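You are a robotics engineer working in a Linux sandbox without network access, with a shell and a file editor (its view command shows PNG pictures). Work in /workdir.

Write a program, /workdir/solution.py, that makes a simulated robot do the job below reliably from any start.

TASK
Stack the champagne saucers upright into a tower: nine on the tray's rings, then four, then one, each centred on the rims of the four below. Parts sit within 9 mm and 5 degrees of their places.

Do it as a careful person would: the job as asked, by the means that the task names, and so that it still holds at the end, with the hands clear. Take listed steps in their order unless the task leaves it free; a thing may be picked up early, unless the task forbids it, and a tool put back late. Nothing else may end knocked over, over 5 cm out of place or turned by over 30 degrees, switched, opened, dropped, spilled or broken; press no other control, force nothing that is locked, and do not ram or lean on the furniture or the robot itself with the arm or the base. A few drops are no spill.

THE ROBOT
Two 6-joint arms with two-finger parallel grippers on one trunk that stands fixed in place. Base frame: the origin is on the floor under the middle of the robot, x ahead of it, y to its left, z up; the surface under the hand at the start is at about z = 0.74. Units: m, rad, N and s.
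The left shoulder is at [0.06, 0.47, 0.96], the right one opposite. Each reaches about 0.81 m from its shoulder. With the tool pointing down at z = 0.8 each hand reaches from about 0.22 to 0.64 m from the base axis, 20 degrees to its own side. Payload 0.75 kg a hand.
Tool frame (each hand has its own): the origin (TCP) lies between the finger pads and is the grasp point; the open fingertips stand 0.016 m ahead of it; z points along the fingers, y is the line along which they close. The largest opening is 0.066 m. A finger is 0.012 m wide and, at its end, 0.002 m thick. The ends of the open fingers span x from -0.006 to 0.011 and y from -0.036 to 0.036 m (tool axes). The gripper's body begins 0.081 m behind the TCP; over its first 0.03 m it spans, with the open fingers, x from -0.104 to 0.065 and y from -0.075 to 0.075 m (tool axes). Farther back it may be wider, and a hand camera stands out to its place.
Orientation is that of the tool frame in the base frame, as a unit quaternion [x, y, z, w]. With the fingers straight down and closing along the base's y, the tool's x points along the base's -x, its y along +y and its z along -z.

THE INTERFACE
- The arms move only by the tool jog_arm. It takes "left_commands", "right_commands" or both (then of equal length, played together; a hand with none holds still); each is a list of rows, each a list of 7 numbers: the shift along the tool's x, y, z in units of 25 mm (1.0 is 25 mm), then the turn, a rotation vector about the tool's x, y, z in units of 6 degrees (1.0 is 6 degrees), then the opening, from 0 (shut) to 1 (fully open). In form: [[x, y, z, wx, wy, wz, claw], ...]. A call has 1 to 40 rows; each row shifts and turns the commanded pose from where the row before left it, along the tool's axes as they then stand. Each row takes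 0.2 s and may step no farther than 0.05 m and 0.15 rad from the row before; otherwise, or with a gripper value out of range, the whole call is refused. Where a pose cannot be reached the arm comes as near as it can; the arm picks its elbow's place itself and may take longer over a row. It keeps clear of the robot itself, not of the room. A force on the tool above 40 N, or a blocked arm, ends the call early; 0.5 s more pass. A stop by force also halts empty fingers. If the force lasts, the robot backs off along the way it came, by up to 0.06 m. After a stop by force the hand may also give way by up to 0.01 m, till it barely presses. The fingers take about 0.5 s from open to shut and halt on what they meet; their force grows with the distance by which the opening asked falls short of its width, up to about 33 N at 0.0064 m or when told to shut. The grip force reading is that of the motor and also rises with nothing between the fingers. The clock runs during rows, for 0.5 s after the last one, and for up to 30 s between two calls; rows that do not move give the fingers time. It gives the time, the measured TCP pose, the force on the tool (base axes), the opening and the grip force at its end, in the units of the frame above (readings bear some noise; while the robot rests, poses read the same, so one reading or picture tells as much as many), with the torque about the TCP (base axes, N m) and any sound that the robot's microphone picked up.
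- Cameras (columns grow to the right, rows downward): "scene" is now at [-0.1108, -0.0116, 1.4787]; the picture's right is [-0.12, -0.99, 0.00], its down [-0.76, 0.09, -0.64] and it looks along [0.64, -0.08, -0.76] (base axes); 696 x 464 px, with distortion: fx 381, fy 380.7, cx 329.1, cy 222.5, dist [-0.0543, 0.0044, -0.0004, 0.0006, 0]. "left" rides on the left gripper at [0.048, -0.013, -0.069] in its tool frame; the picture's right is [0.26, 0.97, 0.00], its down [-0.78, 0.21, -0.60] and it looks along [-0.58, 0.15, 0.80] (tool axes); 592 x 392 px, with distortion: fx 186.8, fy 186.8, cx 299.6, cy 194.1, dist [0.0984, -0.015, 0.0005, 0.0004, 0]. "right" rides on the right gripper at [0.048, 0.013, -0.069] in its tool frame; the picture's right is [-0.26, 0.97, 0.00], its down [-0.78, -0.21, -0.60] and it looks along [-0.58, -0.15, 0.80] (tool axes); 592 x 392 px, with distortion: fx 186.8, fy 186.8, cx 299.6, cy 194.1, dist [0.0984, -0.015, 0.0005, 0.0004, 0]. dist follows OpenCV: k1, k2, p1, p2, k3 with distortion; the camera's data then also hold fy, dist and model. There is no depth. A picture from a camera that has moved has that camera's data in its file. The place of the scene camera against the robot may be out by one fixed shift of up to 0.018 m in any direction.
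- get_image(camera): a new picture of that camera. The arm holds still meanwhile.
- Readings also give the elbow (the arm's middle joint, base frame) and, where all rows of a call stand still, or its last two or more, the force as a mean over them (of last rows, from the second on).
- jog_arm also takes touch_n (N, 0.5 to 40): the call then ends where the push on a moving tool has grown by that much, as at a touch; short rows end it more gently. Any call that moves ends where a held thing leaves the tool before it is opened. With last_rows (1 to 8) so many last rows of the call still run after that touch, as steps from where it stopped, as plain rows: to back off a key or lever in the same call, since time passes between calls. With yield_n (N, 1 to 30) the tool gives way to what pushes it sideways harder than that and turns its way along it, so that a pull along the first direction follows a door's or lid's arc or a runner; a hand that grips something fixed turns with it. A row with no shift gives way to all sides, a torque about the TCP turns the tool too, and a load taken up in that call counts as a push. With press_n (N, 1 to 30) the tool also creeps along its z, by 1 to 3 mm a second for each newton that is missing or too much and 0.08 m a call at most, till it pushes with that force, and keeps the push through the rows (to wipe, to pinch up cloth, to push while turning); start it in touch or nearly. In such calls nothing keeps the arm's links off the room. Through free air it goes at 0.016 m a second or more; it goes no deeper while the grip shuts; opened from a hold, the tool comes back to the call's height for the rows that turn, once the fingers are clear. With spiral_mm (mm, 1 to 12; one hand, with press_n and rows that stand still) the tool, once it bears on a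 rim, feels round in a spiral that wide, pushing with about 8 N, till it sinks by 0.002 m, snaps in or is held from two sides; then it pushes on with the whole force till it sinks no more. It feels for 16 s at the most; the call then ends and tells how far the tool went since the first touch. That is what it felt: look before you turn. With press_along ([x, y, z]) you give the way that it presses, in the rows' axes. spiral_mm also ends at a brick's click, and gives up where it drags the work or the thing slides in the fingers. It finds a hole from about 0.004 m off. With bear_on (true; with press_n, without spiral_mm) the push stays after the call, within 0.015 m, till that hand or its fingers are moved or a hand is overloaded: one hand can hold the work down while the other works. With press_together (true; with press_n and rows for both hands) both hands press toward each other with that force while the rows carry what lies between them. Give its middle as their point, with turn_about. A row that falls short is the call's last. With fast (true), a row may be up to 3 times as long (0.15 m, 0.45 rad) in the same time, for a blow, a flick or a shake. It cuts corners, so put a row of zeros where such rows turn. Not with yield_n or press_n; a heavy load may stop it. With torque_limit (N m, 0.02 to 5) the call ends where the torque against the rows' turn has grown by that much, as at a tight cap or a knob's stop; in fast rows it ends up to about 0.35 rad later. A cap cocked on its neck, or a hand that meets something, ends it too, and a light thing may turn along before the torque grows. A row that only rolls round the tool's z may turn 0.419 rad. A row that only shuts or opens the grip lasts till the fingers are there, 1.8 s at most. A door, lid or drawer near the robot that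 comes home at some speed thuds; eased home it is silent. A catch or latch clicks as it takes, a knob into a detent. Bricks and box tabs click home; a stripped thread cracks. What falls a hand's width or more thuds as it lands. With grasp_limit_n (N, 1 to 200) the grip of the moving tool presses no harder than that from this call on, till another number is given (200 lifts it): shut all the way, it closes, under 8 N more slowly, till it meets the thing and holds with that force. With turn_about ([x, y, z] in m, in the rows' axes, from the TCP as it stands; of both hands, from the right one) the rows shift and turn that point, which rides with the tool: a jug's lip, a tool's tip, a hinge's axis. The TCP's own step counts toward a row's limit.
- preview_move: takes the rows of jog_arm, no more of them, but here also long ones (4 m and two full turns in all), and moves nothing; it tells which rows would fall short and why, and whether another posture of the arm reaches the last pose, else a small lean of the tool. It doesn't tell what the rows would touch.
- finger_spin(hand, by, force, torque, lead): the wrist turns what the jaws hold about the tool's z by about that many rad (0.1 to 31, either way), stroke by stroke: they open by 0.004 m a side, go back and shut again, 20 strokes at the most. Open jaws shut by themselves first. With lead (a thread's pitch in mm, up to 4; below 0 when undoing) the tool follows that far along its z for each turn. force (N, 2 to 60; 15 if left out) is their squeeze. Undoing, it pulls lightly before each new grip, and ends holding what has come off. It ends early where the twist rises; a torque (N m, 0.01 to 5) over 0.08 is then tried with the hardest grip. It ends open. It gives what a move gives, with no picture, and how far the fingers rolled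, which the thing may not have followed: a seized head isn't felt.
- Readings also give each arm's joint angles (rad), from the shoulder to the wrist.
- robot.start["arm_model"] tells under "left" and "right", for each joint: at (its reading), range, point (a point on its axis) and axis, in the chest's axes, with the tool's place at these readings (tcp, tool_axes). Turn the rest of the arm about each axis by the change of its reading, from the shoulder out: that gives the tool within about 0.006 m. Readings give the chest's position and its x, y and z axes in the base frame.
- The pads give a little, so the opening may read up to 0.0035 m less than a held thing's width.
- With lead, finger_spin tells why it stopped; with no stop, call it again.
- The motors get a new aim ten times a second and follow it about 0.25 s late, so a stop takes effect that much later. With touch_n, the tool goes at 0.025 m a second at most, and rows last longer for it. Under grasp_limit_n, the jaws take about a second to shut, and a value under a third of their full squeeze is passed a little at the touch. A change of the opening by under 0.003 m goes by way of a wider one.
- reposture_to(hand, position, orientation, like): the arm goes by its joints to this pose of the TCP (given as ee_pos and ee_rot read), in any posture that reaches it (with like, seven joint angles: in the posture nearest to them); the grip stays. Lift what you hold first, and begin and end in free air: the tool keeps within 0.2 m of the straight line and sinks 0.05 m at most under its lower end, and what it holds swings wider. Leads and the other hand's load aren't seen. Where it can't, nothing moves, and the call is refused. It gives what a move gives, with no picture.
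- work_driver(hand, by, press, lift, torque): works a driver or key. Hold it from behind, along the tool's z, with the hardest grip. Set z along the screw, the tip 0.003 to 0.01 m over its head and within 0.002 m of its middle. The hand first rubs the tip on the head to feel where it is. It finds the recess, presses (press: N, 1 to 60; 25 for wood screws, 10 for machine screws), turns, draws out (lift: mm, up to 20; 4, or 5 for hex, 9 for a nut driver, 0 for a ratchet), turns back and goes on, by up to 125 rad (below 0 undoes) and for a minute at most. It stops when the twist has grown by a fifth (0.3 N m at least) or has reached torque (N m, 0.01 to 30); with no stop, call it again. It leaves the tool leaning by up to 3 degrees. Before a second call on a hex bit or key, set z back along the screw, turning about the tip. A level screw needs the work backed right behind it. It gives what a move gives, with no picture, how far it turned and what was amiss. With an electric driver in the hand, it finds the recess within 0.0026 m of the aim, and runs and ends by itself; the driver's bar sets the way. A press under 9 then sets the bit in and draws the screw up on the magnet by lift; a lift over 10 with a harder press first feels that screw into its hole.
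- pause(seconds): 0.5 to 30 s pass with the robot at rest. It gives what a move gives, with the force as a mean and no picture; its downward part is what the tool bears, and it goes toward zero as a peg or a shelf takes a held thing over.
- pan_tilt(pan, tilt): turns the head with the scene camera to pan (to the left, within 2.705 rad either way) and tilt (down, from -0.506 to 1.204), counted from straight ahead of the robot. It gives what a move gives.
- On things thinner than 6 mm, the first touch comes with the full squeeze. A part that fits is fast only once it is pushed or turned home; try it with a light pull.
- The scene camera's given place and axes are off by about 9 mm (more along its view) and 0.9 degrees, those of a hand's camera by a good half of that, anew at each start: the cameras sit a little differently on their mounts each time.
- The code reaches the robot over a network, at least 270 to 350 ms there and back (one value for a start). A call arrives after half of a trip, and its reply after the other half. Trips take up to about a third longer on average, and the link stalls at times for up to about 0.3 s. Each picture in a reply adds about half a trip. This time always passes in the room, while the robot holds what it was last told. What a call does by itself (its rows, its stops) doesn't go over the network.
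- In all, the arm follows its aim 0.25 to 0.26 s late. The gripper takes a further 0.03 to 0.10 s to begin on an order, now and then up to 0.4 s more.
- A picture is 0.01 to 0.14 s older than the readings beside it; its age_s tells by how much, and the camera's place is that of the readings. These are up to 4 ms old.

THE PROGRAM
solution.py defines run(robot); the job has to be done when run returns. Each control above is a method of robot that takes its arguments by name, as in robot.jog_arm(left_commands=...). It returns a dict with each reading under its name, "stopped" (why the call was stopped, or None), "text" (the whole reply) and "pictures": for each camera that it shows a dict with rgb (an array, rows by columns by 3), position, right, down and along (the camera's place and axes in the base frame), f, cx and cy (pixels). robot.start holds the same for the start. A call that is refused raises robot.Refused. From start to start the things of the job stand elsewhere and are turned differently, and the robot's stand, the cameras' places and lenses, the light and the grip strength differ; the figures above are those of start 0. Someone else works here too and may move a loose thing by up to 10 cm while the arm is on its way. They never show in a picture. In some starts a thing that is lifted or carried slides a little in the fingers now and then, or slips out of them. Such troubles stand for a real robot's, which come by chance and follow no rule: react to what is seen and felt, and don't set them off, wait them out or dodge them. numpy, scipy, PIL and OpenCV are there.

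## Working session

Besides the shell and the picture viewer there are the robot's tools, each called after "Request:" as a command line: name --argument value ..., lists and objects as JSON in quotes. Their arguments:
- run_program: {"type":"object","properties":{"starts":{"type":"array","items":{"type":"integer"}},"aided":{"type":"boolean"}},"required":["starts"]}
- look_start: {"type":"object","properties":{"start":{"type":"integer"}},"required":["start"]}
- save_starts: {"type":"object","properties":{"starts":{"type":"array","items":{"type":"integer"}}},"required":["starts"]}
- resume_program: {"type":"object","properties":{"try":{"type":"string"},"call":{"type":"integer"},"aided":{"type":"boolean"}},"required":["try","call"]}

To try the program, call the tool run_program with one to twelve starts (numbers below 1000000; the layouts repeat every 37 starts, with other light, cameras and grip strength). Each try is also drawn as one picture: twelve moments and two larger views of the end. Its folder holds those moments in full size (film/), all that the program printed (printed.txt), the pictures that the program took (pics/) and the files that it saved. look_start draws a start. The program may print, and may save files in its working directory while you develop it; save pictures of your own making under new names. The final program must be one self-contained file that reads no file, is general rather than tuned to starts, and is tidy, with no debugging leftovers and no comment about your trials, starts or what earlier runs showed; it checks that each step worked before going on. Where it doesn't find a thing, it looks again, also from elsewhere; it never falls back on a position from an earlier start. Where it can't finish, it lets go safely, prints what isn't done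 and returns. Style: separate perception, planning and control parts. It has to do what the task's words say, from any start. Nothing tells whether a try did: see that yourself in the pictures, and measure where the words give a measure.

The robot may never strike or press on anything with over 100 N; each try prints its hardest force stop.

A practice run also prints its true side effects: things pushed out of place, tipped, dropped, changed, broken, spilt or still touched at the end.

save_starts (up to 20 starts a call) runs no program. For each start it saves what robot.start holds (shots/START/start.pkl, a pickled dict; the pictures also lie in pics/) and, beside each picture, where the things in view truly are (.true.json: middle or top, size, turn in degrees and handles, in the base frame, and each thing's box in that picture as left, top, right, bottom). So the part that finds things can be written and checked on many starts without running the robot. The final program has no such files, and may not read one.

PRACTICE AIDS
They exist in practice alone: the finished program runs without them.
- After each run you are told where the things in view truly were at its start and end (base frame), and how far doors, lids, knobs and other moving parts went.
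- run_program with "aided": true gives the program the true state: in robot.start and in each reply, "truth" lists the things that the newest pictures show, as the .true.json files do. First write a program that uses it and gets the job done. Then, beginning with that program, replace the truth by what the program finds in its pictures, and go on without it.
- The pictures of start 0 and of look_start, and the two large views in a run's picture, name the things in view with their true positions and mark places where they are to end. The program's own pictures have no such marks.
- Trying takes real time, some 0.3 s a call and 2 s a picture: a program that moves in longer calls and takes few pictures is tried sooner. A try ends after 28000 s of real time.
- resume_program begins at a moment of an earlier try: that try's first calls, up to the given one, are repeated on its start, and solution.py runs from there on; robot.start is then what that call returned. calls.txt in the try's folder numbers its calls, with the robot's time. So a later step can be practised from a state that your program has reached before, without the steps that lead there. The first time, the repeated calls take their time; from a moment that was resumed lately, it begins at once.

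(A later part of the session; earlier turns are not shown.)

```bash
cd /workdir && cat src/10_geometry.py src/20_tray.py
```

```text
"""Stack fourteen champagne saucers into a tower of nine, four and one on the tray's rings."""
from dataclasses import dataclass, field
from itertools import product, takewhile

import cv2
import numpy as np
from scipy.ndimage import gaussian_filter1d, map_coordinates
from scipy.optimize import linear_sum_assignment
from scipy.spatial.transform import Rotation

# ======================================================================================
# Geometry: rigid motions, the arm's kinematics, the camera, the sizes of the things
# ======================================================================================

SIDES = ("left", "right")
UP = np.array([0.0, 0.0, 1.0])

TABLE_Z = 0.74
MAT_Z = 0.745
TRAY_EDGE_Z = 0.754
RING_PITCH = 0.0854
RING_RADIUS = 0.034
TRAY_HALF = 0.145

GLASS_HEIGHT = 0.100
RIM_RADIUS = 0.040
FOOT_RADIUS = 0.031
RIM_LEVEL = TABLE_Z + GLASS_HEIGHT


def rot_x(angle):
    c, s = np.cos(angle), np.sin(angle)
    return np.array([[1, 0, 0], [0, c, -s], [0, s, c]])


def rot_y(angle):
    c, s = np.cos(angle), np.sin(angle)
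    return np.array([[c, 0, s], [0, 1, 0], [-s, 0, c]])


def rot_z(angle):
    c, s = np.cos(angle), np.sin(angle)
    return np.array([[c, -s, 0], [s, c, 0], [0, 0, 1]])


def rotation(vector):
    return cv2.Rodrigues(np.asarray(vector, float))[0]


def rotation_vector(matrix):
    return Rotation.from_matrix(matrix).as_rotvec()


def pose(position=(0, 0, 0), axes=np.eye(3)):
    result = np.eye(4)
    result[:3, :3], result[:3, 3] = axes, position
    return result


def small_pose(six):
    return pose(six[:3], rotation(six[3:]))


def inverse(frame):
    return pose(-frame[:3, :3].T @ frame[:3, 3], frame[:3, :3].T)


def carried(frame, points):
    return points @ frame[:3, :3].T + frame[:3, 3]


def shifted(frame, shift):
    return pose(frame[:3, 3] + shift, frame[:3, :3])


def length(vectors):
    return np.linalg.norm(vectors, axis=-1)


def unit(vectors):
    return vectors / length(vectors)[..., None]


def circle(count):
    """Unit vectors spread evenly round the z axis."""
    angle = np.arange(count) * 2 * np.pi / count
    return np.stack([np.cos(angle), np.sin(angle), np.zeros(count)], -1)


def jacobian(function, at, step=1e-6):
    """The function's value and its derivatives, the latter along a new last axis."""
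    value = function(at)
    return value, np.stack([(function(at + step * e) - value) / step for e in np.eye(len(at))], -1)


class Chain:
    """One arm's kinematics. Joints: waist, shoulder, elbow, forearm roll, wrist pitch, spin."""

    UPPER_ARM = np.array([0.05955, 0.0, 0.3])
    FOREARM = 0.3
    HAND = 0.1997
    TOOL_AXES = np.array([[0.0, 0, 1], [0, 1, 0], [-1, 0, 0]])
    REAL_JOINTS = [0, 1, 3, 4, 5, 6]

    def __init__(self, side, start):
        model = start["arm_model"][side]
        self.shoulder = np.add(start["chest position"], model["point"][1])
        self.signs = np.array([-1, 1, 1, -1, 1, -1.0]) if side == "left" else np.ones(6)
        self.low, self.high = np.sort(np.array(model["range"])[self.REAL_JOINTS] * self.signs[:, None]).T

    def from_reading(self, angles):
        return np.array(angles)[self.REAL_JOINTS] * self.signs

    def elbow(self, q):
        return self.shoulder + rot_z(q[0]) @ rot_y(q[1]) @ self.UPPER_ARM

    def forward(self, q):
        forearm = rot_z(q[0]) @ rot_y(q[1] + q[2] - np.pi / 2)
        hand = forearm @ rot_x(q[3]) @ rot_y(q[4]) @ rot_x(q[5])
        return pose(self.elbow(q) + forearm[:, 0] * self.FOREARM + hand[:, 0] * self.HAND, hand @ self.TOOL_AXES)

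    def backward(self, tool):
        """The joint angles for a tool pose with the elbow up, or None beyond reach. Limits are not checked."""
        wrist = tool[:3, 3] - tool[:3, 2] * self.HAND - self.shoulder
        upper, crook = length(self.UPPER_ARM), np.arctan2(self.UPPER_ARM[0], self.UPPER_ARM[2])
        cosine = (wrist @ wrist - upper ** 2 - self.FOREARM ** 2) / (2 * upper * self.FOREARM)
        if abs(cosine) > 1:
            return None
        bend = np.arccos(cosine)
        waist = np.arctan2(wrist[1], wrist[0])
        shoulder = (np.arctan2(length(wrist[:2]), wrist[2]) - crook
                    - np.arctan2(self.FOREARM * np.sin(bend), upper + self.FOREARM * cosine))
        hand = (rot_z(waist) @ rot_y(shoulder + bend + crook - np.pi / 2)).T @ tool[:3, :3] @ self.TOOL_AXES.T
        return np.array([waist, shoulder, bend + crook, np.arctan2(hand[1, 0], -hand[2, 0]),
                         np.arccos(np.clip(hand[0, 0], -1, 1)), np.arctan2(hand[0, 1], hand[0, 2])])


class View:
    """A picture with its lens and the camera's pose (x right, y down, z along)."""

    def __init__(self, picture):
        self.rgb = np.asarray(picture["rgb"], np.float32)
        self.focal = np.array([picture["f"], picture.get("fy", picture["f"])])
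        self.centre = np.array([picture["cx"], picture["cy"]])
        self.distortion = np.asarray(picture.get("dist", np.zeros(5)), float)
        axes = np.array([picture["right"], picture["down"], picture["along"]]).T
        self.given = pose(picture["position"], Rotation.from_matrix(axes).as_matrix())
        self.pose = self.given
        self.hidden = np.zeros(self.rgb.shape[:2], bool)

    def project(self, points, camera=None):
        """Pixels of points; those far outside the field of view land well off the picture."""
        local = carried(inverse(self.pose if camera is None else camera), points)
        depth = np.maximum(local[..., 2], 1e-4)
        x, y = local[..., 0] / depth, local[..., 1] / depth
        r2 = np.minimum(x * x + y * y, 4.0)
        k1, k2, p1, p2, k3 = self.distortion
        k = 1 + r2 * (k1 + r2 * (k2 + r2 * k3))
        bent = np.stack([x * k + 2 * p1 * x * y + p2 * (r2 + 2 * x * x),
                         y * k + 2 * p2 * x * y + p1 * (r2 + 2 * y * y)], -1)
        return np.where(((r2 < 4) & (local[..., 2] > 1e-3))[..., None], bent * self.focal + self.centre, -999.0)

    def normals(self, points, tangents):
        """Pixels of points on a curve, and the curve's unit normals in the picture."""
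        pixels = self.project(points)
        along = self.project(points + 1e-4 * tangents) - pixels + 1e-9
        return pixels, unit(along[..., ::-1] * [1, -1])


def sample(image, pixels, outside=np.nan):
    return map_coordinates(image, [pixels[..., 1], pixels[..., 0]], order=1, cval=outside)


@dataclass
class Tray:
    x: float
    y: float
    yaw: float

    @property
    def frame(self):
        return pose([self.x, self.y, MAT_Z], rot_z(self.yaw))


# ======================================================================================
# Perception: the tray's rings, and the calibration of arms and cameras on them
# ======================================================================================

RING_CENTRES = RING_PITCH * np.array([(i, j, 0.0) for i in (-1, 0, 1) for j in (-1, 0, 1)])
RING_POINTS = (RING_CENTRES[:, None] + RING_RADIUS * circle(30)).reshape(-1, 3)
RING_TANGENTS = np.tile(np.cross(UP, circle(30)), (9, 1))


def level_grid(centre, half, step, z):
    """Points of a level square; the first index runs along x."""
    offsets = np.arange(-half, half + step / 2, step)
    return np.stack(np.broadcast_arrays(centre[0] + offsets[:, None], centre[1] + offsets, z), -1)


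def goldness(view):
    rgb = cv2.GaussianBlur(view.rgb, (0, 0), 0.7)
    return (rgb[..., 0] + rgb[..., 1]) / 2 - rgb[..., 2]


def match_rings(view, centre, reach, yaws, scales):
    """Search the ring pattern in a top view of the mat's plane. Gives the tray and the scale it appears at."""
    step, half = 0.002, 0.18
    grid = level_grid(centre, reach + half, step, MAT_Z)
    top = sample(goldness(view), view.project(grid), 0.0)
    lines = np.clip(top - cv2.morphologyEx(top, cv2.MORPH_OPEN, np.ones((5, 5))), 0, 30)
    lines = cv2.GaussianBlur(lines, (0, 0), 1.5)
    middle = int(round(half / step))
    best = (-np.inf,)
    for yaw in yaws:
        for scale in scales:
            pattern = np.zeros((2 * middle + 1,) * 2, np.float32)
            for column, row in (scale * RING_CENTRES @ rot_z(yaw).T)[:, 1::-1] / step + middle:
                cv2.circle(pattern, (round(column * 16), round(row * 16)),
                           round(scale * RING_RADIUS / step * 16), 1.0, shift=4)
            scores = cv2.matchTemplate(lines, pattern - pattern.mean(), cv2.TM_CCORR) / pattern.sum()
            i, j = np.unravel_index(scores.argmax(), scores.shape)
            best = max(best, (scores[i, j], *grid[i + middle, j + middle, :2], yaw, scale))
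    return Tray(*best[1:4]), best[4]


@dataclass
class RingMarks:
    """Where points of the rings (tray frame) were found in a view, each measured along a normal."""
    view: View
    points: np.ndarray
    pixels: np.ndarray
    normals: np.ndarray

    def misses(self, camera, tray_frame):
        seen = self.view.project(carried(tray_frame, self.points), camera)
        return ((seen - self.pixels) * self.normals).sum(-1)


def mark_rings(view, tray_frame, reach):
    """Find the gold lines within `reach` pixels of where they are expected."""
    pixels, normals = view.normals(carried(tray_frame, RING_POINTS), RING_TANGENTS @ tray_frame[:3, :3].T)
    flank = 16
    offsets = np.arange(-4 * reach - flank, 4 * reach + flank + 1) / 4
    profiles = sample(goldness(view), pixels[:, None] + normals[:, None] * offsets[:, None])
    inside = np.isfinite(profiles).all(1)
    profiles = np.nan_to_num(profiles)
    before, on, after = profiles[:, :-2 * flank], profiles[:, flank:-flank], profiles[:, 2 * flank:]
    peak = gaussian_filter1d(on - (before + after) / 2, 3, axis=1).argmax(1)
    contrast = (on - np.maximum(before, after))[np.arange(len(peak)), peak]
    found = inside & (contrast > 8) & (peak > 0) & (peak < on.shape[1] - 1)
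    pixels = pixels + normals * offsets[flank + peak, None]
    return RingMarks(view, RING_POINTS[found], pixels[found], normals[found])


def robust_fit(misses, start, mean, spread, scale, rounds=4):
    """Gauss-Newton with Cauchy weights on pixel misses and a Gaussian prior."""
    values, prior = np.array(start, float), np.diag(np.asarray(spread) ** -2.0)
    for _ in range(rounds):
        miss, slopes = jacobian(misses, values)
        step = np.zeros(len(values))
        for _ in range(3):
            weighted = slopes.T / (scale ** 2 + (miss + slopes @ step) ** 2)
            step = -np.linalg.solve(weighted @ slopes + prior, weighted @ miss + prior @ (values - mean))
        values += step
    return values


def register_on_rings(view, tray, spread):
    """Correct a view's camera pose so that it shows the rings where the tray is. Gives the marks, or None."""
    seen, scale = match_rings(view, (tray.x, tray.y), 0.06, tray.yaw + np.radians(np.arange(-8, 9, 2)),
                              (0.94, 0.97, 1.0, 1.03, 1.06))
    pixels = view.project(carried(seen.frame, scale * RING_POINTS))
    inside = pixels[:, 0] > -999
    points, first, zero = carried(tray.frame, RING_POINTS[inside]), view.pose, np.zeros(6)
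    change = robust_fit(lambda c: (view.project(points, first @ small_pose(c)) - pixels[inside]).ravel(),
                        zero, zero, spread, 20.0)
    for reach in (7, 5, 3, 2):
        view.pose = first @ small_pose(change)
        marks = mark_rings(view, tray.frame, reach)
        change = robust_fit(lambda c: marks.misses(first @ small_pose(c), tray.frame), change, zero, spread,
                            reach / 4, rounds=2)
    view.pose = first @ small_pose(change)
    return marks if (np.abs(marks.misses(view.pose, tray.frame)) < 0.8).sum() > 100 else None


def ring_agreement(view, tray):
    """How many points of the rings a calibrated view shows, with the tray at or very near this place."""
    for reach in (7, 5, 3):
        marks, values = mark_rings(view, tray.frame, reach), np.array([tray.x, tray.y, tray.yaw])
        tray = Tray(*robust_fit(lambda v: marks.misses(view.pose, Tray(*v).frame), values, values,
                                [0.01, 0.01, 0.05], reach / 4))
    return (np.abs(marks.misses(view.pose, tray.frame)) < 1.5).sum()


def tray_has_moved(view, tray):
    """Whether a calibrated view clearly shows the rings elsewhere than they were."""
    found, _ = match_rings(view, (tray.x, tray.y), 0.11, tray.yaw + np.radians(np.arange(-24, 25, 3)), (1.0,))
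    return ring_agreement(view, found) > 2 * ring_agreement(view, tray) + 30


class ArmModel:
    """An arm as it truly is: its joints' zero errors and its camera's error on the mount."""

    SPREAD = np.array([0.02, 0.01, 0.01, 0.05, 0.04, 0.05] + [0.007] * 3 + [0.008] * 3)

    def __init__(self, chain):
        self.chain = chain
        self.errors = np.zeros(12)

    def tool(self, q):
        return self.chain.forward(q + self.errors[:6])

    def camera(self, q, given, errors=None):
        errors = self.errors if errors is None else errors
        on_tool = inverse(self.chain.forward(q)) @ given
        return self.chain.forward(q + errors[:6]) @ small_pose(errors[6:]) @ on_tool

    def joints_for(self, tool):
        """Motor angles that bring the true tool to this pose in a sound posture, or None."""
        q = self.chain.backward(tool)
        if q is None:
            return None
        q = q - self.errors[:6]
        sound = (np.all(q > self.chain.low + 0.06) and np.all(q < self.chain.high - 0.06)
                 and q[2] > 0.42 and q[4] > 0.3 and abs(q[3]) < 1.5)
        return q if sound else None


def calibrate(models, shots, tray):
    """Fit both arms' errors and the tray's place to shots of (side, joint angles, ring marks)."""
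    part = {"left": slice(0, 12), "right": slice(12, 24)}

    def shot_misses(values):
        frame = Tray(*values[24:]).frame
        return [marks.misses(models[side].camera(q, marks.view.given, values[part[side]]), frame)
                for side, q, marks in shots]

    values = mean = np.r_[np.zeros(24), tray.x, tray.y, tray.yaw]
    spread = np.r_[ArmModel.SPREAD, ArmModel.SPREAD, 0.03, 0.03, 0.05]
    for scale in (30.0, 4.0, 1.0):
        values = robust_fit(lambda v: np.concatenate(shot_misses(v)), values, mean, spread, scale, rounds=3)
    for side in SIDES:
        models[side].errors = values[part[side]]
    return Tray(*values[24:]), [np.median(np.abs(miss)) for miss in shot_misses(values)]
```

```bash
cd /workdir && cat src/30_glass.py
```

```text
# ======================================================================================
# Perception: a saucer's outline, matched against the edges of a picture
# ======================================================================================

BOWL = np.array([(0.041, 0.0), (0.0396, -0.0155), (0.0337, -0.0275), (0.023, -0.0365), (0.012, -0.0421)])
STEM_RADIUS = 0.0055
CLEAR_OUTLINE = 0.4
CLEAR_RIM = 0.24
FOOT_TOP = -0.099
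SAUCER_POINTS = np.vstack([radius * circle(16) + z * UP for radius, z in
                           ((0.041, 0), (0.038, -0.02), (0.025, -0.038), (FOOT_RADIUS, -GLASS_HEIGHT))])
FINGER = np.array([(x * half, y, z) for z, half, faces in ((0.016, 0.004, (0.0, 0.002)), (0.0, 0.009, (0.001, 0.010)),
                                                           (-0.05, 0.027, (0.004, 0.030)))
                   for x in (-1, 1) for y in faces])


def edge_maps(rgb, directions):
    """How well each pixel shows an edge or a thin line (0 to 1), for each of some directions across it."""
    image = np.log(rgb + 30)
    u, v = np.meshgrid(*[np.arange(-7, 8)] * 2)
    strengths = []
    for angle in np.arange(directions) * np.pi / directions:
        across, along = u * np.cos(angle) + v * np.sin(angle), v * np.cos(angle) - u * np.sin(angle)
        bell = np.exp(-(across ** 2 + (along / 2.8) ** 2) / 2)
        step, line = across * bell, (across ** 2 - np.average(across ** 2, weights=bell)) * bell
        power = sum(cv2.filter2D(image, -1, kernel / np.abs(kernel).sum()) ** 2 for kernel in (step, line))
        strengths.append(np.sqrt(power[..., 0] + power[..., 1] + power[..., 2]))
    strengths = np.array(strengths)
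    noise, strongest = np.median(strengths[:, ::4, ::4]) + 1e-3, strengths.max(0)
    rival = np.maximum(*[share * cv2.dilate(strongest, cv2.getStructuringElement(cv2.MORPH_ELLIPSE, (size, size)))
                         for share, size in ((1.0, 5), (0.4, 11))])
    return np.maximum(strengths - noise, 0) / (rival + 1.5 * noise)


class Edges:
    """The edges of a view; with `maps`, the mean of those edge maps."""

    DIRECTIONS = 16

    def __init__(self, view, maps=None):
        self.view = view
        self.maps = {0: edge_maps(view.rgb, self.DIRECTIONS) if maps is None else np.mean(maps, axis=0)}

    def softened(self, blur):
        if blur not in self.maps:
            self.maps[blur] = np.array([cv2.GaussianBlur(m, (0, 0), blur) for m in self.maps[0]])
        return self.maps[blur]

    def along(self, points, tangents, blur=0):
        """The evidence at points of curves; NaN where they are out of sight."""
        pixels, normals = self.view.normals(points, tangents)
        turn = np.rint(np.arctan2(normals[..., 1], normals[..., 0]) * self.DIRECTIONS / np.pi).astype(int)
        height, width = self.view.hidden.shape
        x, y = np.clip(pixels[..., 0], 0, width - 1.001), np.clip(pixels[..., 1], 0, height - 1.001)
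        column, row = x.astype(int), y.astype(int)
        seen = ~self.view.hidden[row, column] & (x == pixels[..., 0]) & (y == pixels[..., 1])
        flat, at = self.softened(blur).ravel(), (turn % self.DIRECTIONS * height + row) * width + column
        x, y = x - column, y - row
        value = ((flat[at] * (1 - x) + flat[at + 1] * x) * (1 - y)
                 + (flat[at + width] * (1 - x) + flat[at + width + 1] * x) * y)
        return np.where(seen, value, np.nan)


def outline(eye):
    """What is seen of a saucer from `eye`: rim, bowl, stem and foot, each as points, tangents and weights.

    All is in the saucer's frame, whose origin is the middle of the rim."""
    look = unit(-eye - 0.015 * UP)
    sideways = unit(np.cross(UP, eye))
    axes = np.array([sideways, np.cross(look, sideways), look]).T

    def flat(points):
        local = (points - eye) @ axes
        return np.float32(local[:, :2] / local[:, 2:] * length(eye))

    def spacing(points, tangents):
        return length(flat(points + 1e-3 * tangents) - flat(points)) / 1e-3

    def beside_bowl(points):
        return np.array([cv2.pointPolygonTest(flat_hull, point, True) < -0.0015 for point in flat(points).tolist()])

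    rings = (BOWL[:, 0, None, None] * circle(72) + BOWL[:, 1, None, None] * UP).reshape(-1, 3)
    hull = rings[cv2.convexHull(flat(rings), returnPoints=False)[:, 0]]
    flat_hull, sides = flat(hull), np.roll(hull, -1, axis=0) - hull
    ends = np.cumsum(length(flat(hull + sides) - flat_hull))
    place = np.interp(np.arange(0, ends[-1], 0.004), np.r_[0, ends], np.arange(len(hull) + 1))
    index = place.astype(int)
    contour, contour_tangents = hull[index] + (place - index)[:, None] * sides[index], unit(sides[index])

    rim, foot = circle(56), circle(44)
    steepness = np.clip((eye[2] / length(eye) - 0.1) / 0.2, 0, 1)
    rim_weights = (np.where(rim @ eye > RIM_RADIUS, 1, steepness)
                   * np.minimum(spacing(RIM_RADIUS * rim, np.cross(UP, rim)), 1))
    stem_axis = np.outer(np.linspace(-0.048, -0.084, 10), UP)
    stem = np.vstack([stem_axis + sign * STEM_RADIUS * sideways for sign in (-1, 1)])
    foot_points = FOOT_RADIUS * foot + FOOT_TOP * UP
    return [(RIM_RADIUS * rim, np.cross(UP, rim), rim_weights),
            (contour, contour_tangents, 1.0 * (contour[:, 2] < -0.002)),
            (stem, np.tile(UP, (len(stem), 1)), 0.7 * beside_bowl(stem)),
            (foot_points, np.cross(UP, foot), 1.0 * beside_bowl(foot_points))]


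def outline_evidence(edges, parts, candidates, blur=0):
    """The evidence at the points of an outline for candidate poses of the saucer, and the points' weights."""
    points, tangents, weights = (np.concatenate(column) for column in zip(*parts))
    turns, used = candidates[:, :3, :3].transpose(0, 2, 1), weights > 0
    return edges.along(points[used] @ turns + candidates[:, None, :3, 3], tangents[used] @ turns, blur), weights[used]


def outline_in(view, saucer):
    return outline(carried(inverse(saucer), view.pose[:3, 3]))


def moved_about(saucer, pivot, changes):
    """Poses of a saucer after shifts and turns (rows of six) in the axes of `pivot`."""
    motions = np.tile(np.eye(4), (len(changes), 1, 1))
    motions[:, :3, :3], motions[:, :3, 3] = Rotation.from_rotvec(changes[:, 3:]).as_matrix(), changes[:, :3]
    return pivot @ motions @ inverse(pivot) @ saucer


def fit_outline(edges, saucer, pivot, spread, count=1500):
    """Search the saucer's pose by annealed sampling. `spread` is its uncertainty along and about the pivot's axes."""
    random, spread = np.random.default_rng(0), np.asarray(spread, float)
    draws, best = random.normal(size=(2 * count, 6)) * (spread > 0), saucer
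    for blur, jitter in zip((3, 3, 2, 2, 1, 1, 0, 0, 0), (0.35, 0.25, 0.18, 0.12, 0.08, 0.05, 0.03, 0.015, 0)):
        candidates = moved_about(saucer, pivot, draws * spread)
        values, weights = outline_evidence(edges, outline_in(edges.view, best), candidates, blur)
        scores = np.nan_to_num(values - 0.2) @ weights - 0.25 * (draws ** 2).sum(1)
        order = np.argsort(-scores)[:count // 20]
        best, parents = candidates[order[0]], draws[order]
        pairs = random.integers(len(parents), size=(3, count))
        draws = np.vstack([parents, parents[pairs[0]] + 0.4 * (parents[pairs[1]] - parents[pairs[2]])
                           + jitter * random.normal(size=(count, 6)) * (spread > 0)])
    return best, scores.max()


def rim_map(view, grid):
    """For each point of a level grid: the evidence for a rim round it, and how far the view may be trusted there."""
    pixels = view.project(grid).astype(np.float32)
    top = cv2.remap(view.rgb, pixels, None, cv2.INTER_LINEAR, borderMode=cv2.BORDER_REPLICATE)
    seen = cv2.remap(np.float32(~view.hidden), pixels, None, cv2.INTER_NEAREST)
    maps = edge_maps(top, 8) * seen
    radius = RIM_RADIUS / (grid[1, 0, 0] - grid[0, 0, 0])
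    u, v = np.meshgrid(*[np.arange(-int(radius) - 3, int(radius) + 4)] * 2)
    ring = np.exp(-(np.hypot(u, v) - radius) ** 2 / 2)
    ring /= ring.sum()
    turn = np.rint(np.arctan2(v, u) * 8 / np.pi) % 8
    share = cv2.filter2D(seen, -1, ring)
    arcs = np.array([cv2.filter2D(maps[k] - maps[(k + 4) % 8], -1, 8 * ring * (turn == k)) for k in range(8)])
    evidence = np.sort(arcs, axis=0)[:6].mean(0)
    rays = view.pose[:3, 3] - grid
    sharpness = view.focal[0] * rays[..., 2] / length(rays) ** 2
    steep = np.clip((rays[..., 2] / length(rays) - 0.35) / 0.3, 0, 1)
    return evidence / np.maximum(share, 0.3), np.clip(2 * share - 1, 0, 1) * steep * np.clip(sharpness / 500, 0, 1)


def hide(view, points):
    """Leave out of a view the part that a convex thing with these corners covers."""
    pixels = view.project(points)
    pixels = np.rint(pixels[pixels[:, 0] > -999]).astype(np.int32)
    if len(pixels) > 2:
        mask = cv2.fillConvexPoly(np.zeros(view.hidden.shape, np.uint8), cv2.convexHull(pixels), 1)
        view.hidden |= cv2.dilate(mask, np.ones((9, 9))) > 0


def hide_fingers(view, tool, opening):
    for sign in (-1, 1):
        corners = (FINGER + [0, opening / 2, 0]) * [1, sign, 1]
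        hide(view, carried(tool, np.linspace(corners[:, None], corners[None], 8).reshape(-1, 3)))


def find_saucers(views, tray, stacked):
    """The rims of the saucers that stand on the table, the clearest first, each with its evidence."""
    grid = level_grid((0.48, 0.0), 0.62, 0.002, RIM_LEVEL)[130:-130]
    total, weight = 0.0, 0.1
    for view in views:
        hide(view, carried(tray.frame, RING_CENTRES * TRAY_HALF / RING_PITCH + (TRAY_EDGE_Z - MAT_Z) * UP))
        for rim in stacked:
            hide(view, rim + SAUCER_POINTS)
        evidence, trust = rim_map(view, grid)
        total, weight = total + evidence * trust, weight + trust
    scores, found = total / weight, []
    scores[np.abs(carried(inverse(tray.frame), grid)[..., :2]).max(-1) < TRAY_HALF + 0.015] = 0
    while scores.max() > 0.1:
        rim = grid[np.unravel_index(scores.argmax(), scores.shape)]
        found.append((rim, scores.max()))
        scores[length(grid - rim) < 0.072] = 0
    return found


def evidence_for(edges, saucer):
    """The mean evidence along the outline of a saucer at this pose."""
    (values,), weights = outline_evidence(edges, outline_in(edges.view, saucer), saucer[None])
    return np.nan_to_num(values) @ weights / max(np.isfinite(values) @ weights, 25)


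def see_standing(edges, rim, reach):
    """The rim of the upright saucer within about `reach` of where it is expected, or None."""
    saucer, _ = fit_outline(edges, pose(rim), pose(rim), [reach / 2, reach / 2, 0.001, 0, 0, 0], 400)
    return np.r_[saucer[:2, 3], rim[2]] if evidence_for(edges, saucer) > CLEAR_OUTLINE else None


def see_held(edges, tool, hold):
    """The tool's pose in the frame of the held saucer, which may have slid since it was `hold`, or None."""
    saucer = tool @ inverse(hold)
    pinch, spread = pose(carried(tool, 0.01 * UP), saucer[:3, :3]), np.array([0.001, 0, 0.004, 0.07, 0.07, 0.13])
    best, best_score = fit_outline(edges, saucer, pinch, 0.15 * spread)
    for looseness in (1, 2):
        other, score = fit_outline(edges, saucer, pinch, looseness * spread)
        if score > best_score + 1.0:
            best, best_score = other, score
        if evidence_for(edges, best) > CLEAR_OUTLINE + 0.08:
            break
    if evidence_for(edges, best) < CLEAR_OUTLINE:
        return None
    seen = inverse(best) @ tool
    return pose(axes=rot_z(np.arctan2(hold[1, 1], hold[0, 1]) - np.arctan2(seen[1, 1], seen[0, 1]))) @ seen


class HoldWatch:
    """Follows a held saucer from picture to picture.

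    Unless it slides, its edges stay on the same pixels and those behind it do not, so the pictures are pooled."""

    def __init__(self, width):
        self.width, self.pool = width, []

    def has_slid(self, width):
        """The bowl's wall tapers, so a slide shows in the opening of the fingers."""
        return abs(width - self.width) > 0.00035

    def see(self, view, tool, width, hold):
        """The hold as a new view shows it, or None."""
        edges, earlier = Edges(view), [] if self.has_slid(width) else self.pool
        self.width, self.pool = width, earlier + [edges.maps[0]]
        seen = see_held(Edges(view, self.pool), tool, hold)
        if earlier and (seen is None or evidence_for(edges, tool @ inverse(seen)) < CLEAR_OUTLINE):
            alone = see_held(edges, tool, hold)
            if alone is not None:
                seen, self.pool = alone, self.pool[-1:]
        return seen
```

```bash
cd /workdir && cat src/40_planning.py src/50_control.py
```

```text
# ======================================================================================
# Planning: grips, free space, routes, and which saucer goes where
# ======================================================================================

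CAMERA_ON_TOOL = np.array([0.048, 0.0, -0.069])
CLEAR_SIGHT = np.array([-0.2, 0.0, 1.0])
OPENING = 0.022
HOVER = 0.045
TIERS = 3
SLOTS = [(tier, i, j) for tier in range(TIERS)
         for i, j in product((np.arange(TIERS - tier) - (TIERS - tier - 1) / 2).tolist(), repeat=2)]
SLOT_PITCH = RING_PITCH + 0.001
WELL_PLACED = 0.0045
IMPOSSIBLE = 100.0


class Surprise(Exception):
    """A step did not go as planned."""


class NoWay(Surprise):
    """The hand cannot get to a place."""


def box_points(*spans):
    """Points over the surface of a box."""
    ticks = [np.linspace(low, high, int(np.ceil((high - low) / 0.022)) + 1) for low, high in spans]
    points = np.stack(np.meshgrid(*ticks), -1).reshape(-1, 3)
    return points[(points[:, :, None] == np.array(spans)).any((1, 2))]


FINGER_POINTS = np.vstack([(np.linspace(FINGER[:-4], FINGER[4:], 5).reshape(-1, 3) + [0, OPENING / 2, 0]) * [1, sign, 1]
                           for sign in (-1, 1)])
BODY_POINTS = np.vstack([box_points((-0.035, 0.03), (-0.075, 0.075), (-0.10, -0.072)),
                         box_points((0.03, 0.065), (-0.04, 0.04), (-0.11, -0.068)),
                         box_points((-0.12, -0.035), (-0.035, 0.035), (-0.14, -0.09))])


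@dataclass(frozen=True)
class Grip:
    """A pinch on the bowl's wall. `sign` tells which finger is inside, `lean` how far the hand lies back."""
    side: str
    sign: int
    lean: float

    WALL_SLOPE = np.radians(11)
    WALL_RADIUS = 0.0395

    @property
    def hold(self):
        """The tool's pose in the saucer's frame."""
        wall = rot_y(self.WALL_SLOPE) @ rot_z(self.sign * np.pi / 2) @ np.diag([1.0, -1, -1])
        tips = self.WALL_RADIUS * np.eye(3)[0] + wall @ [-0.013 * np.sin(self.lean), 0, 0.019 * np.cos(self.lean)]
        axes = wall @ rot_y(-self.lean)
        return pose(tips - 0.016 * axes[:, 2], axes)

    @property
    def cost(self):
        """The hand's camera sees rim and foot best at a small lean, with the bowl on the side it looks toward."""
        return (((np.degrees(self.lean) - 22) / 14) ** 2 * 0.5
                + 0.4 * (self.sign == (1 if self.side == "left" else -1)))


GRIPS = [Grip(side, sign, np.radians(lean)) for side in SIDES for sign in (1, -1) for lean in (10, 20, 30, 38, 45, 52)]


@dataclass
class World:
    """What stands where; a saucer's place is the middle of its rim. Nothing is known to be free beyond `wall`."""
    tray: Tray
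    wall: float
    loose: list = field(default_factory=list)
    stacked: dict = field(default_factory=dict)
    mishaps: list = field(default_factory=list)

    def place_of(self, slot):
        tier, i, j = slot
        return carried(self.tray.frame, np.array([i * SLOT_PITCH, j * SLOT_PITCH, (tier + 1) * GLASS_HEIGHT]))

    def open_slots(self):
        return [slot for slot in SLOTS if slot not in self.stacked]

    def full_tiers(self):
        return min((slot[0] for slot in self.open_slots()), default=TIERS)

    def offset(self, slot):
        return length(self.stacked[slot] - self.place_of(slot))

    def rims(self, but=None):
        return [rim for rim in self.loose + list(self.stacked.values()) if rim is not but]

    def add(self, rim):
        slot = next((slot for slot in self.open_slots() if length(self.place_of(slot) - rim) < RIM_RADIUS), None)
        if slot is None:
            self.loose.append(rim)
        else:
            self.stacked[slot] = rim

    def remove(self, rim):
        self.loose = [other for other in self.loose if other is not rim]
        self.stacked = {slot: other for slot, other in self.stacked.items() if other is not rim}

    def move_tray(self, tray):
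        motion, self.tray = tray.frame @ inverse(self.tray.frame), tray
        self.stacked = {slot: carried(motion, rim) for slot, rim in self.stacked.items()}

    def failed_grips(self, rim):
        return [grip for place, grip in self.mishaps if length(place - rim) < 0.02]


def parked_joints(chain):
    return chain.backward(pose([0.28, 0.42 * np.sign(chain.shoulder[1]), 1.15], np.diag([-1.0, 1, -1])))


class Space:
    """The room that one arm has among the saucers, while the other is parked."""

    def __init__(self, model, rims, wall, floor=TRAY_EDGE_Z):
        self.model, self.wall, self.floor = model, wall, floor
        x, y, _ = model.chain.shoulder
        self.posts = np.array([(*rim[:2], 0.041, rim[2] - GLASS_HEIGHT, rim[2]) for rim in rims]
                              + [(x, y, 0.08, 0.8, 1.02), (0.30, -0.42 * np.sign(y), 0.11, 1.11, 1.5)])

    def distance(self, points):
        x, y, z = points.T
        out = np.hypot(x[:, None] - self.posts[:, 0], y[:, None] - self.posts[:, 1]) - self.posts[:, 2]
        over = np.maximum(z[:, None] - self.posts[:, 4], self.posts[:, 3] - z[:, None])
        posts = np.where((out > 0) & (over > 0), np.hypot(out, over), np.maximum(out, over)).min(1)
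        platform = np.maximum(x - 0.19, z - 0.835)
        return np.minimum.reduce([posts, platform, z - self.floor, self.wall + 0.022 - x])

    def clearance(self, q, hold=None):
        """The least distance of the hand, the forearm and a held saucer from anything."""
        tool = self.model.tool(q)
        points = [carried(tool, FINGER_POINTS), carried(tool, BODY_POINTS)]
        if hold is not None:
            points.append(carried(tool @ inverse(hold), SAUCER_POINTS))
        wrist = tool[:3, 3] - Chain.HAND * tool[:3, 2]
        links = np.vstack([np.linspace(wrist, wrist + 0.08 * tool[:3, 2], 3),
                           np.linspace(wrist, self.model.chain.elbow(q), 8)])
        return min(self.distance(np.vstack(points)).min(), self.distance(links).min() - 0.04)

    def wall_gap(self, q):
        return self.wall - carried(self.model.tool(q), BODY_POINTS)[:, 0].max()

    def is_free(self, start, end, hold, margin):
        """Whether the straight way in the joints keeps the margin, or as much of it as its ends have."""
        steps = int(np.abs((end - start) * [1, 1, 1, 0.5, 0.5, 0.3]).sum() / 0.035) + 2
        first, last = (min(margin, self.clearance(q, hold) - 0.003) for q in (start, end))
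        for share in np.random.default_rng(0).permutation(np.linspace(0, 1, steps + 1)[1:-1]):
            needed = min(margin, first + 0.003 * share * steps, last + 0.003 * (1 - share) * steps)
            if self.clearance(start + share * (end - start), hold) < needed:
                return False
        return True


@dataclass
class Stance:
    """A way to have a saucer at some place: its pose there and the arm's joint angles."""
    cost: float
    saucer: np.ndarray
    q: np.ndarray


def stances(model, hold, rim):
    """All sound ways to hold an upright saucer at a place, the most comfortable first."""
    found = []
    if length(rim - model.chain.shoulder) < 0.85:
        for yaw in np.radians(np.arange(0, 360, 7.5)):
            saucer = pose(rim, rot_z(yaw))
            q = model.joints_for(saucer @ hold)
            if q is not None and model.joints_for(shifted(saucer, HOVER * UP) @ hold) is not None:
                strain = (0.5 * q[3] ** 2 + 0.05 * q[5] ** 2 + 12 * max(0.95 - q[2], 0) ** 2
                          + 6 * max(0.7 - q[4], 0) ** 2 + 6 * max(q[2] - 2.3, 0) ** 2)
                found.append(Stance(strain, saucer, q))
    return sorted(found, key=lambda stance: stance.cost)


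def best_stance(space, options):
    """The stance that is best for both comfort and room, or None."""
    best = None
    for stance in options:
        if best is not None and stance.cost >= best.cost:
            break
        room, gap = space.clearance(stance.q), space.wall_gap(stance.q)
        cost = stance.cost + (max(0.016 - room, 0) / 0.007) ** 2 + (max(0.05 - gap, 0) / 0.035) ** 2
        if room > 0.002 and gap > 0 and (best is None or cost < best.cost):
            best = Stance(cost, stance.saucer, stance.q)
    return best


def raised(model, saucer, hold, height, most_tip):
    """Joint angles with the saucer's foot `height` over its place, or None.

    Where the arm is too short, the saucer tips toward the shoulder by up to `most_tip` degrees."""
    foot = saucer[:3, 3] - GLASS_HEIGHT * UP
    axis = unit(np.cross(UP, model.chain.shoulder - foot))
    tools = (pose(foot + height * UP, rotation(axis * angle)) @ pose(-foot) @ saucer @ hold
             for angle in np.radians(np.arange(0, most_tip + 1, 1.5)))
    return next((q for q in map(model.joints_for, tools) if q is not None), None)


def ladder(space, saucer, hold):
    """Joint angles that lead straight up from the hover over a place, as far as there is reach and room."""
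    rungs = (raised(space.model, saucer, hold, HOVER + 0.04 * k, 40 if k else 12) for k in range(9))
    return list(takewhile(lambda q: q is not None and space.clearance(q) > 0, rungs))


def route(space, margin, ascent, descent, hold):
    """The way up one ladder and across to a rung of the other, as low as is free, with that rung's number, or None."""
    up, down = ([k for k, q in enumerate(rungs) if space.clearance(q, hold) >= margin or len(rungs) == 1]
                for rungs in (ascent, descent))
    for across in ([], [parked_joints(space.model.chain)]):
        for i, j in sorted(product(up, down), key=sum):
            way = [ascent[i], *across, descent[j]]
            if all(space.is_free(a, b, hold, margin) for a, b in zip(way, way[1:])):
                return ascent[:i] + way, j
    return None


class Planner:
    """Chooses the next saucer, its grip and its slot so that all the others can still follow."""

    def __init__(self, models, world):
        self.models, self.world = models, world
        self.known = {}
        self.corrections = []

    def stance(self, grip, rim, others):
        key = (grip, *np.round(rim, 4))
            self.known[key] = stances(self.models[grip.side], grip.hold, rim)
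        return best_stance(Space(self.models[grip.side], others, self.world.wall), self.known[key])

    def costs(self, rim, others):
        """For each grip, the cost of holding a saucer at this place."""
        others, failed = [other for other in others if other is not rim], self.world.failed_grips(rim)
        found = {grip: self.stance(grip, rim, others) for grip in GRIPS}
        return np.array([IMPOSSIBLE if stance is None else stance.cost + grip.cost / 2 + 4 * failed.count(grip)
                         for grip, stance in found.items()])

    def table(self, slots):
        """Costs by saucer, slot and grip, each among the saucers that will be in the tower by then."""
        world, lowest = self.world, slots[0][0]
        places = {slot: world.stacked.get(slot, world.place_of(slot)) for slot in SLOTS}
        picks, table = {}, []
        for tier in {slot[0] for slot in slots}:
            tower = [places[s] for s in SLOTS if s in world.stacked or tier > lowest and s[0] <= min(tier, 1)]
            picks[tier] = np.array([self.costs(rim, world.loose + tower) for rim in world.loose])
        for slot in slots:
            around = [places[s] for s in SLOTS if s[0] < slot[0] or s in world.stacked
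                      or s[0] == slot[0] and s[1] >= slot[1]]
            costs = (picks[slot[0]] + self.costs(places[slot], world.loose + around)) * (2 if slot[0] else 1)
            table.append(np.where(costs < IMPOSSIBLE, costs, IMPOSSIBLE * (2 if slot[0] == lowest else 1)))
        return np.stack(table, 1)

    def next_move(self, side):
        """The saucer, grip and slot of the next move, or None. `side` is the arm that is out now."""
        slots, moves = self.world.open_slots()[:len(self.world.loose)], []
        if not slots:
            return None
        table = self.table(slots)
        for i, j in zip(*linear_sum_assignment(table.min(2))):
            grip = GRIPS[table[i, j].argmin()]
            if table[i, j].min() < IMPOSSIBLE and slots[j][0] == slots[0][0]:
                urgency = slots[j][1] + 10 * max(grip.lean - 0.55, 0) + 0.3 * (grip.side == side)
                moves.append((urgency, self.world.loose[i], grip, slots[j]))
        return max(moves, key=lambda move: move[0])[1:] if moves else None

    def best_grip(self, *places):
        """The grip that suits all these places best, with the saucer of the first out of the way, or None."""
        costs = sum(self.costs(place, self.world.rims(but=places[0])) for place in places)
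        return GRIPS[costs.argmin()] if costs.min() < IMPOSSIBLE else None

    def correction(self):
        """A move that sets right a saucer of the uppermost tier that stands off its place, or None."""
        world = self.world
        for slot, rim in world.stacked.items():
            uppermost = slot[0] == max(world.stacked)[0]
            if uppermost and world.offset(slot) > WELL_PLACED and self.corrections.count(slot) < 2:
                self.corrections.append(slot)
                grip = self.best_grip(rim, world.place_of(slot))
                if grip is not None:
                    return rim, grip, slot
        return None


def viewpoints(space, target, distances):
    """Joint angles in free air from which the hand's camera looks at a point."""
    found = []
    for yaw, lean, roll, distance in product(np.radians(np.arange(0, 360, 30)), np.radians([-40, -20, 0, 20]),
                                             np.radians([-25, 0, 25]), distances):
        axes = rot_z(yaw) @ np.diag([-1.0, 1, -1]) @ rot_y(lean) @ rot_x(roll)
        q = space.model.joints_for(pose(target - axes @ (CAMERA_ON_TOOL + distance * unit(CLEAR_SIGHT)), axes))
        if q is not None and q[4] > 0.5 and abs(q[3]) < 1 and space.clearance(q) > 0.03:
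            found.append(q)
    return found


def overhead_viewpoint(space, target, distances):
    """The viewpoint from which the camera looks most steeply down on a point, or None."""
    return max(viewpoints(space, target, distances), default=None,
               key=lambda q: unit(carried(space.model.tool(q), CAMERA_ON_TOOL) - target)[2])


def calibration_poses(space, tray, count):
    """The viewpoints on the rings that together tell most about the arm's errors."""
    model, rings = space.model, carried(tray.frame, RING_CENTRES[::2])

    def information(q):
        given = model.chain.forward(q) @ pose(CAMERA_ON_TOOL)
        slopes = jacobian(lambda e: carried(inverse(model.camera(q, given, e)), rings).ravel(), np.zeros(12))[1]
        return slopes.T @ slopes / 0.001 ** 2

    options = [(q, information(q)) for q in viewpoints(space, tray.frame[:3, 3], (0.24, 0.33))]
    known, chosen = np.diag(ArmModel.SPREAD ** -2.0), []
    while options and len(chosen) < count:
        q, gain = options.pop(int(np.argmax([np.linalg.slogdet(known + gain)[1] for _, gain in options])))
        known = known + gain
        chosen.append(q)
    return sorted(chosen, key=lambda q: q[5])


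# ======================================================================================
# Control: one arm with its gripper and camera
# ======================================================================================

FULL_OPENING = 0.066
NARROWEST_PINCH, WIDEST_PINCH = 0.0004, 0.0075


class Slack:
    """How far waist, shoulder and elbow rest off their aim under friction and weight, for each way they moved."""

    PER_METRE = {1: np.array([0, 0.025, 0.08]), -1: np.array([0, 0.088, 0.1])}

    def __init__(self, chain):
        self.chain = chain
        self.base = {1: np.array([-0.0036, 0.0015, -0.016]), -1: np.array([0.0044, 0.0168, -0.0093])}

    def expected(self, q, sign):
        hand, elbow = carried(self.chain.forward(q), -0.1 * UP), self.chain.elbow(q)
        upper, lower = np.array([elbow - self.chain.shoulder, hand - elbow]) @ rot_z(q[0])[:, 0]
        return self.base[sign] + self.PER_METRE[sign] * [0, upper, lower]

    def learn(self, q, headings, found):
        for sign, base in self.base.items():
            base += 0.4 * (headings == sign) * np.clip(found - self.expected(q, sign), -0.01, 0.01)


class Arm:
    """Moves an arm to joint angles, and keeps track of where it has got to."""

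    def __init__(self, robot, side):
        self.robot, self.side = robot, side
        self.model = ArmModel(Chain(side, robot.start))
        self.slack = Slack(self.model.chain)
        self.opening = FULL_OPENING
        self.aim = parked_joints(self.model.chain)
        park = self.model.chain.forward(self.aim)
        self.read(robot.reposture_to(hand=side, position=park[:3, 3].tolist(),
                                     orientation=Rotation.from_matrix(park[:3, :3]).as_quat().tolist()))

    @property
    def tool(self):
        return self.model.tool(self.q)

    def read(self, reply):
        """Take in a reply; the tool's position, which is given more finely, sharpens the joint angles."""
        chain = self.model.chain
        q = chain.from_reading(reply[f"{self.side}_joint angles"])
        position, slopes = jacobian(lambda angles: chain.forward(angles)[:3, 3], q)
        miss = reply[f"{self.side}_ee_pos"] - position
        self.q = q + np.linalg.solve(slopes.T @ slopes + np.eye(6) / 16, slopes.T @ miss)
        self.width = reply[f"{self.side}_width"]
        if reply["stopped"]:
            self.aim = self.q
            raise Surprise(reply["stopped"])

    def steering(self, shift=(0, 0, 0)):
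        """Joint angles that put the tool where it is, plus a shift, with the wrist at its aim.

        The wrist's own small errors are not chased: the three big joints make up for them."""
        slopes = jacobian(lambda angles: self.model.tool(angles)[:3, 3], self.q)[1]
        change = np.linalg.solve(slopes[:, :3], slopes[:, 3:] @ (self.q - self.aim)[3:] + shift)
        return np.r_[self.q[:3] + change, self.aim[3:]]

    def send(self, aims):
        """Command these joint angles, a row each, or more where a step is too long."""
        forward, rows = self.model.chain.forward, []
        for aim in aims:
            step = inverse(forward(self.aim)) @ forward(aim)
            parts = int(max(length(step[:3, 3]) / 0.047, length(rotation_vector(step[:3, :3])) / 0.14)) + 1
            tools = [forward(q) for q in np.linspace(self.aim, aim, parts + 1)]
            for step in (inverse(a) @ b for a, b in zip(tools, tools[1:])):
                rows.append(np.r_[step[:3, 3] / 0.025, np.degrees(rotation_vector(step[:3, :3])) / 6,
                                  self.opening / FULL_OPENING].tolist())
            self.aim = aim
        for first in range(0, len(rows), 40):
            self.read(self.robot.jog_arm(**{f"{self.side}_commands": rows[first:first + 40]}))

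    def follow(self, way, pace=0.035):
        """Go through a list of joint angles, about `pace` metres a row, starting and ending gently."""
        corners = np.array([self.steering(), *way])
        steps = np.diff(corners, axis=0)
        spans = np.maximum(length(steps[:, :3] * [0.5, 0.5, 0.4]), np.abs(steps[:, 3:]).max(1) * 0.3) / pace
        marks = np.r_[0, np.cumsum(spans + 1e-6)]
        count = int(np.ceil(marks[-1])) + (2 if marks[-1] > 1 else 0)
        strides = np.minimum(np.minimum(np.arange(1, count + 1), np.arange(count, 0, -1)), 3)
        headings = np.sign(steps[:, :3]) * (np.abs(steps[:, :3]) > 0.0015)
        aims, slack = [], (corners[0] - self.aim)[:3]
        for moment in np.cumsum(strides) / strides.sum() * marks[-1]:
            q = np.array([np.interp(moment, marks, column) for column in corners.T])
            heading = headings[min(np.searchsorted(marks, moment), len(way)) - 1]
            for sign in (1, -1):
                slack = np.where(heading == sign, self.slack.expected(q, sign), slack)
            aims.append(q - np.r_[slack, 0, 0, 0])
        self.send(aims)
        self.slack.learn(self.q, headings[-1], (self.steering() - self.aim)[:3])

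    def settle(self, q, point, tolerance, pace=0.01, tries=3):
        """Go to joint angles, and correct till a point on the tool is within the tolerance along x, y and z.

        Gives the way that is left."""
        wanted = carried(self.model.tool(q), point)
        for _ in range(tries):
            self.follow([q], pace)
            miss = wanted - carried(self.tool, point)
            if length(miss / tolerance) < 1:
                break
            q = self.steering(np.clip(miss, -0.008, 0.008))
        return miss

    def set_opening(self, opening, rows=2):
        self.opening = opening
        self.send([self.aim] * rows)

    def firm_up(self):
        """Let shut fingers close again where a sliding saucer has worked them apart."""
        for _ in range(3):
            if self.width > WIDEST_PINCH:
                self.set_opening(0)

    def look(self):
        view = View(self.robot.get_image(camera=self.side)["pictures"][self.side])
        view.pose = self.model.camera(self.q, view.given)
        hide_fingers(view, self.tool, self.width)
        return view
```

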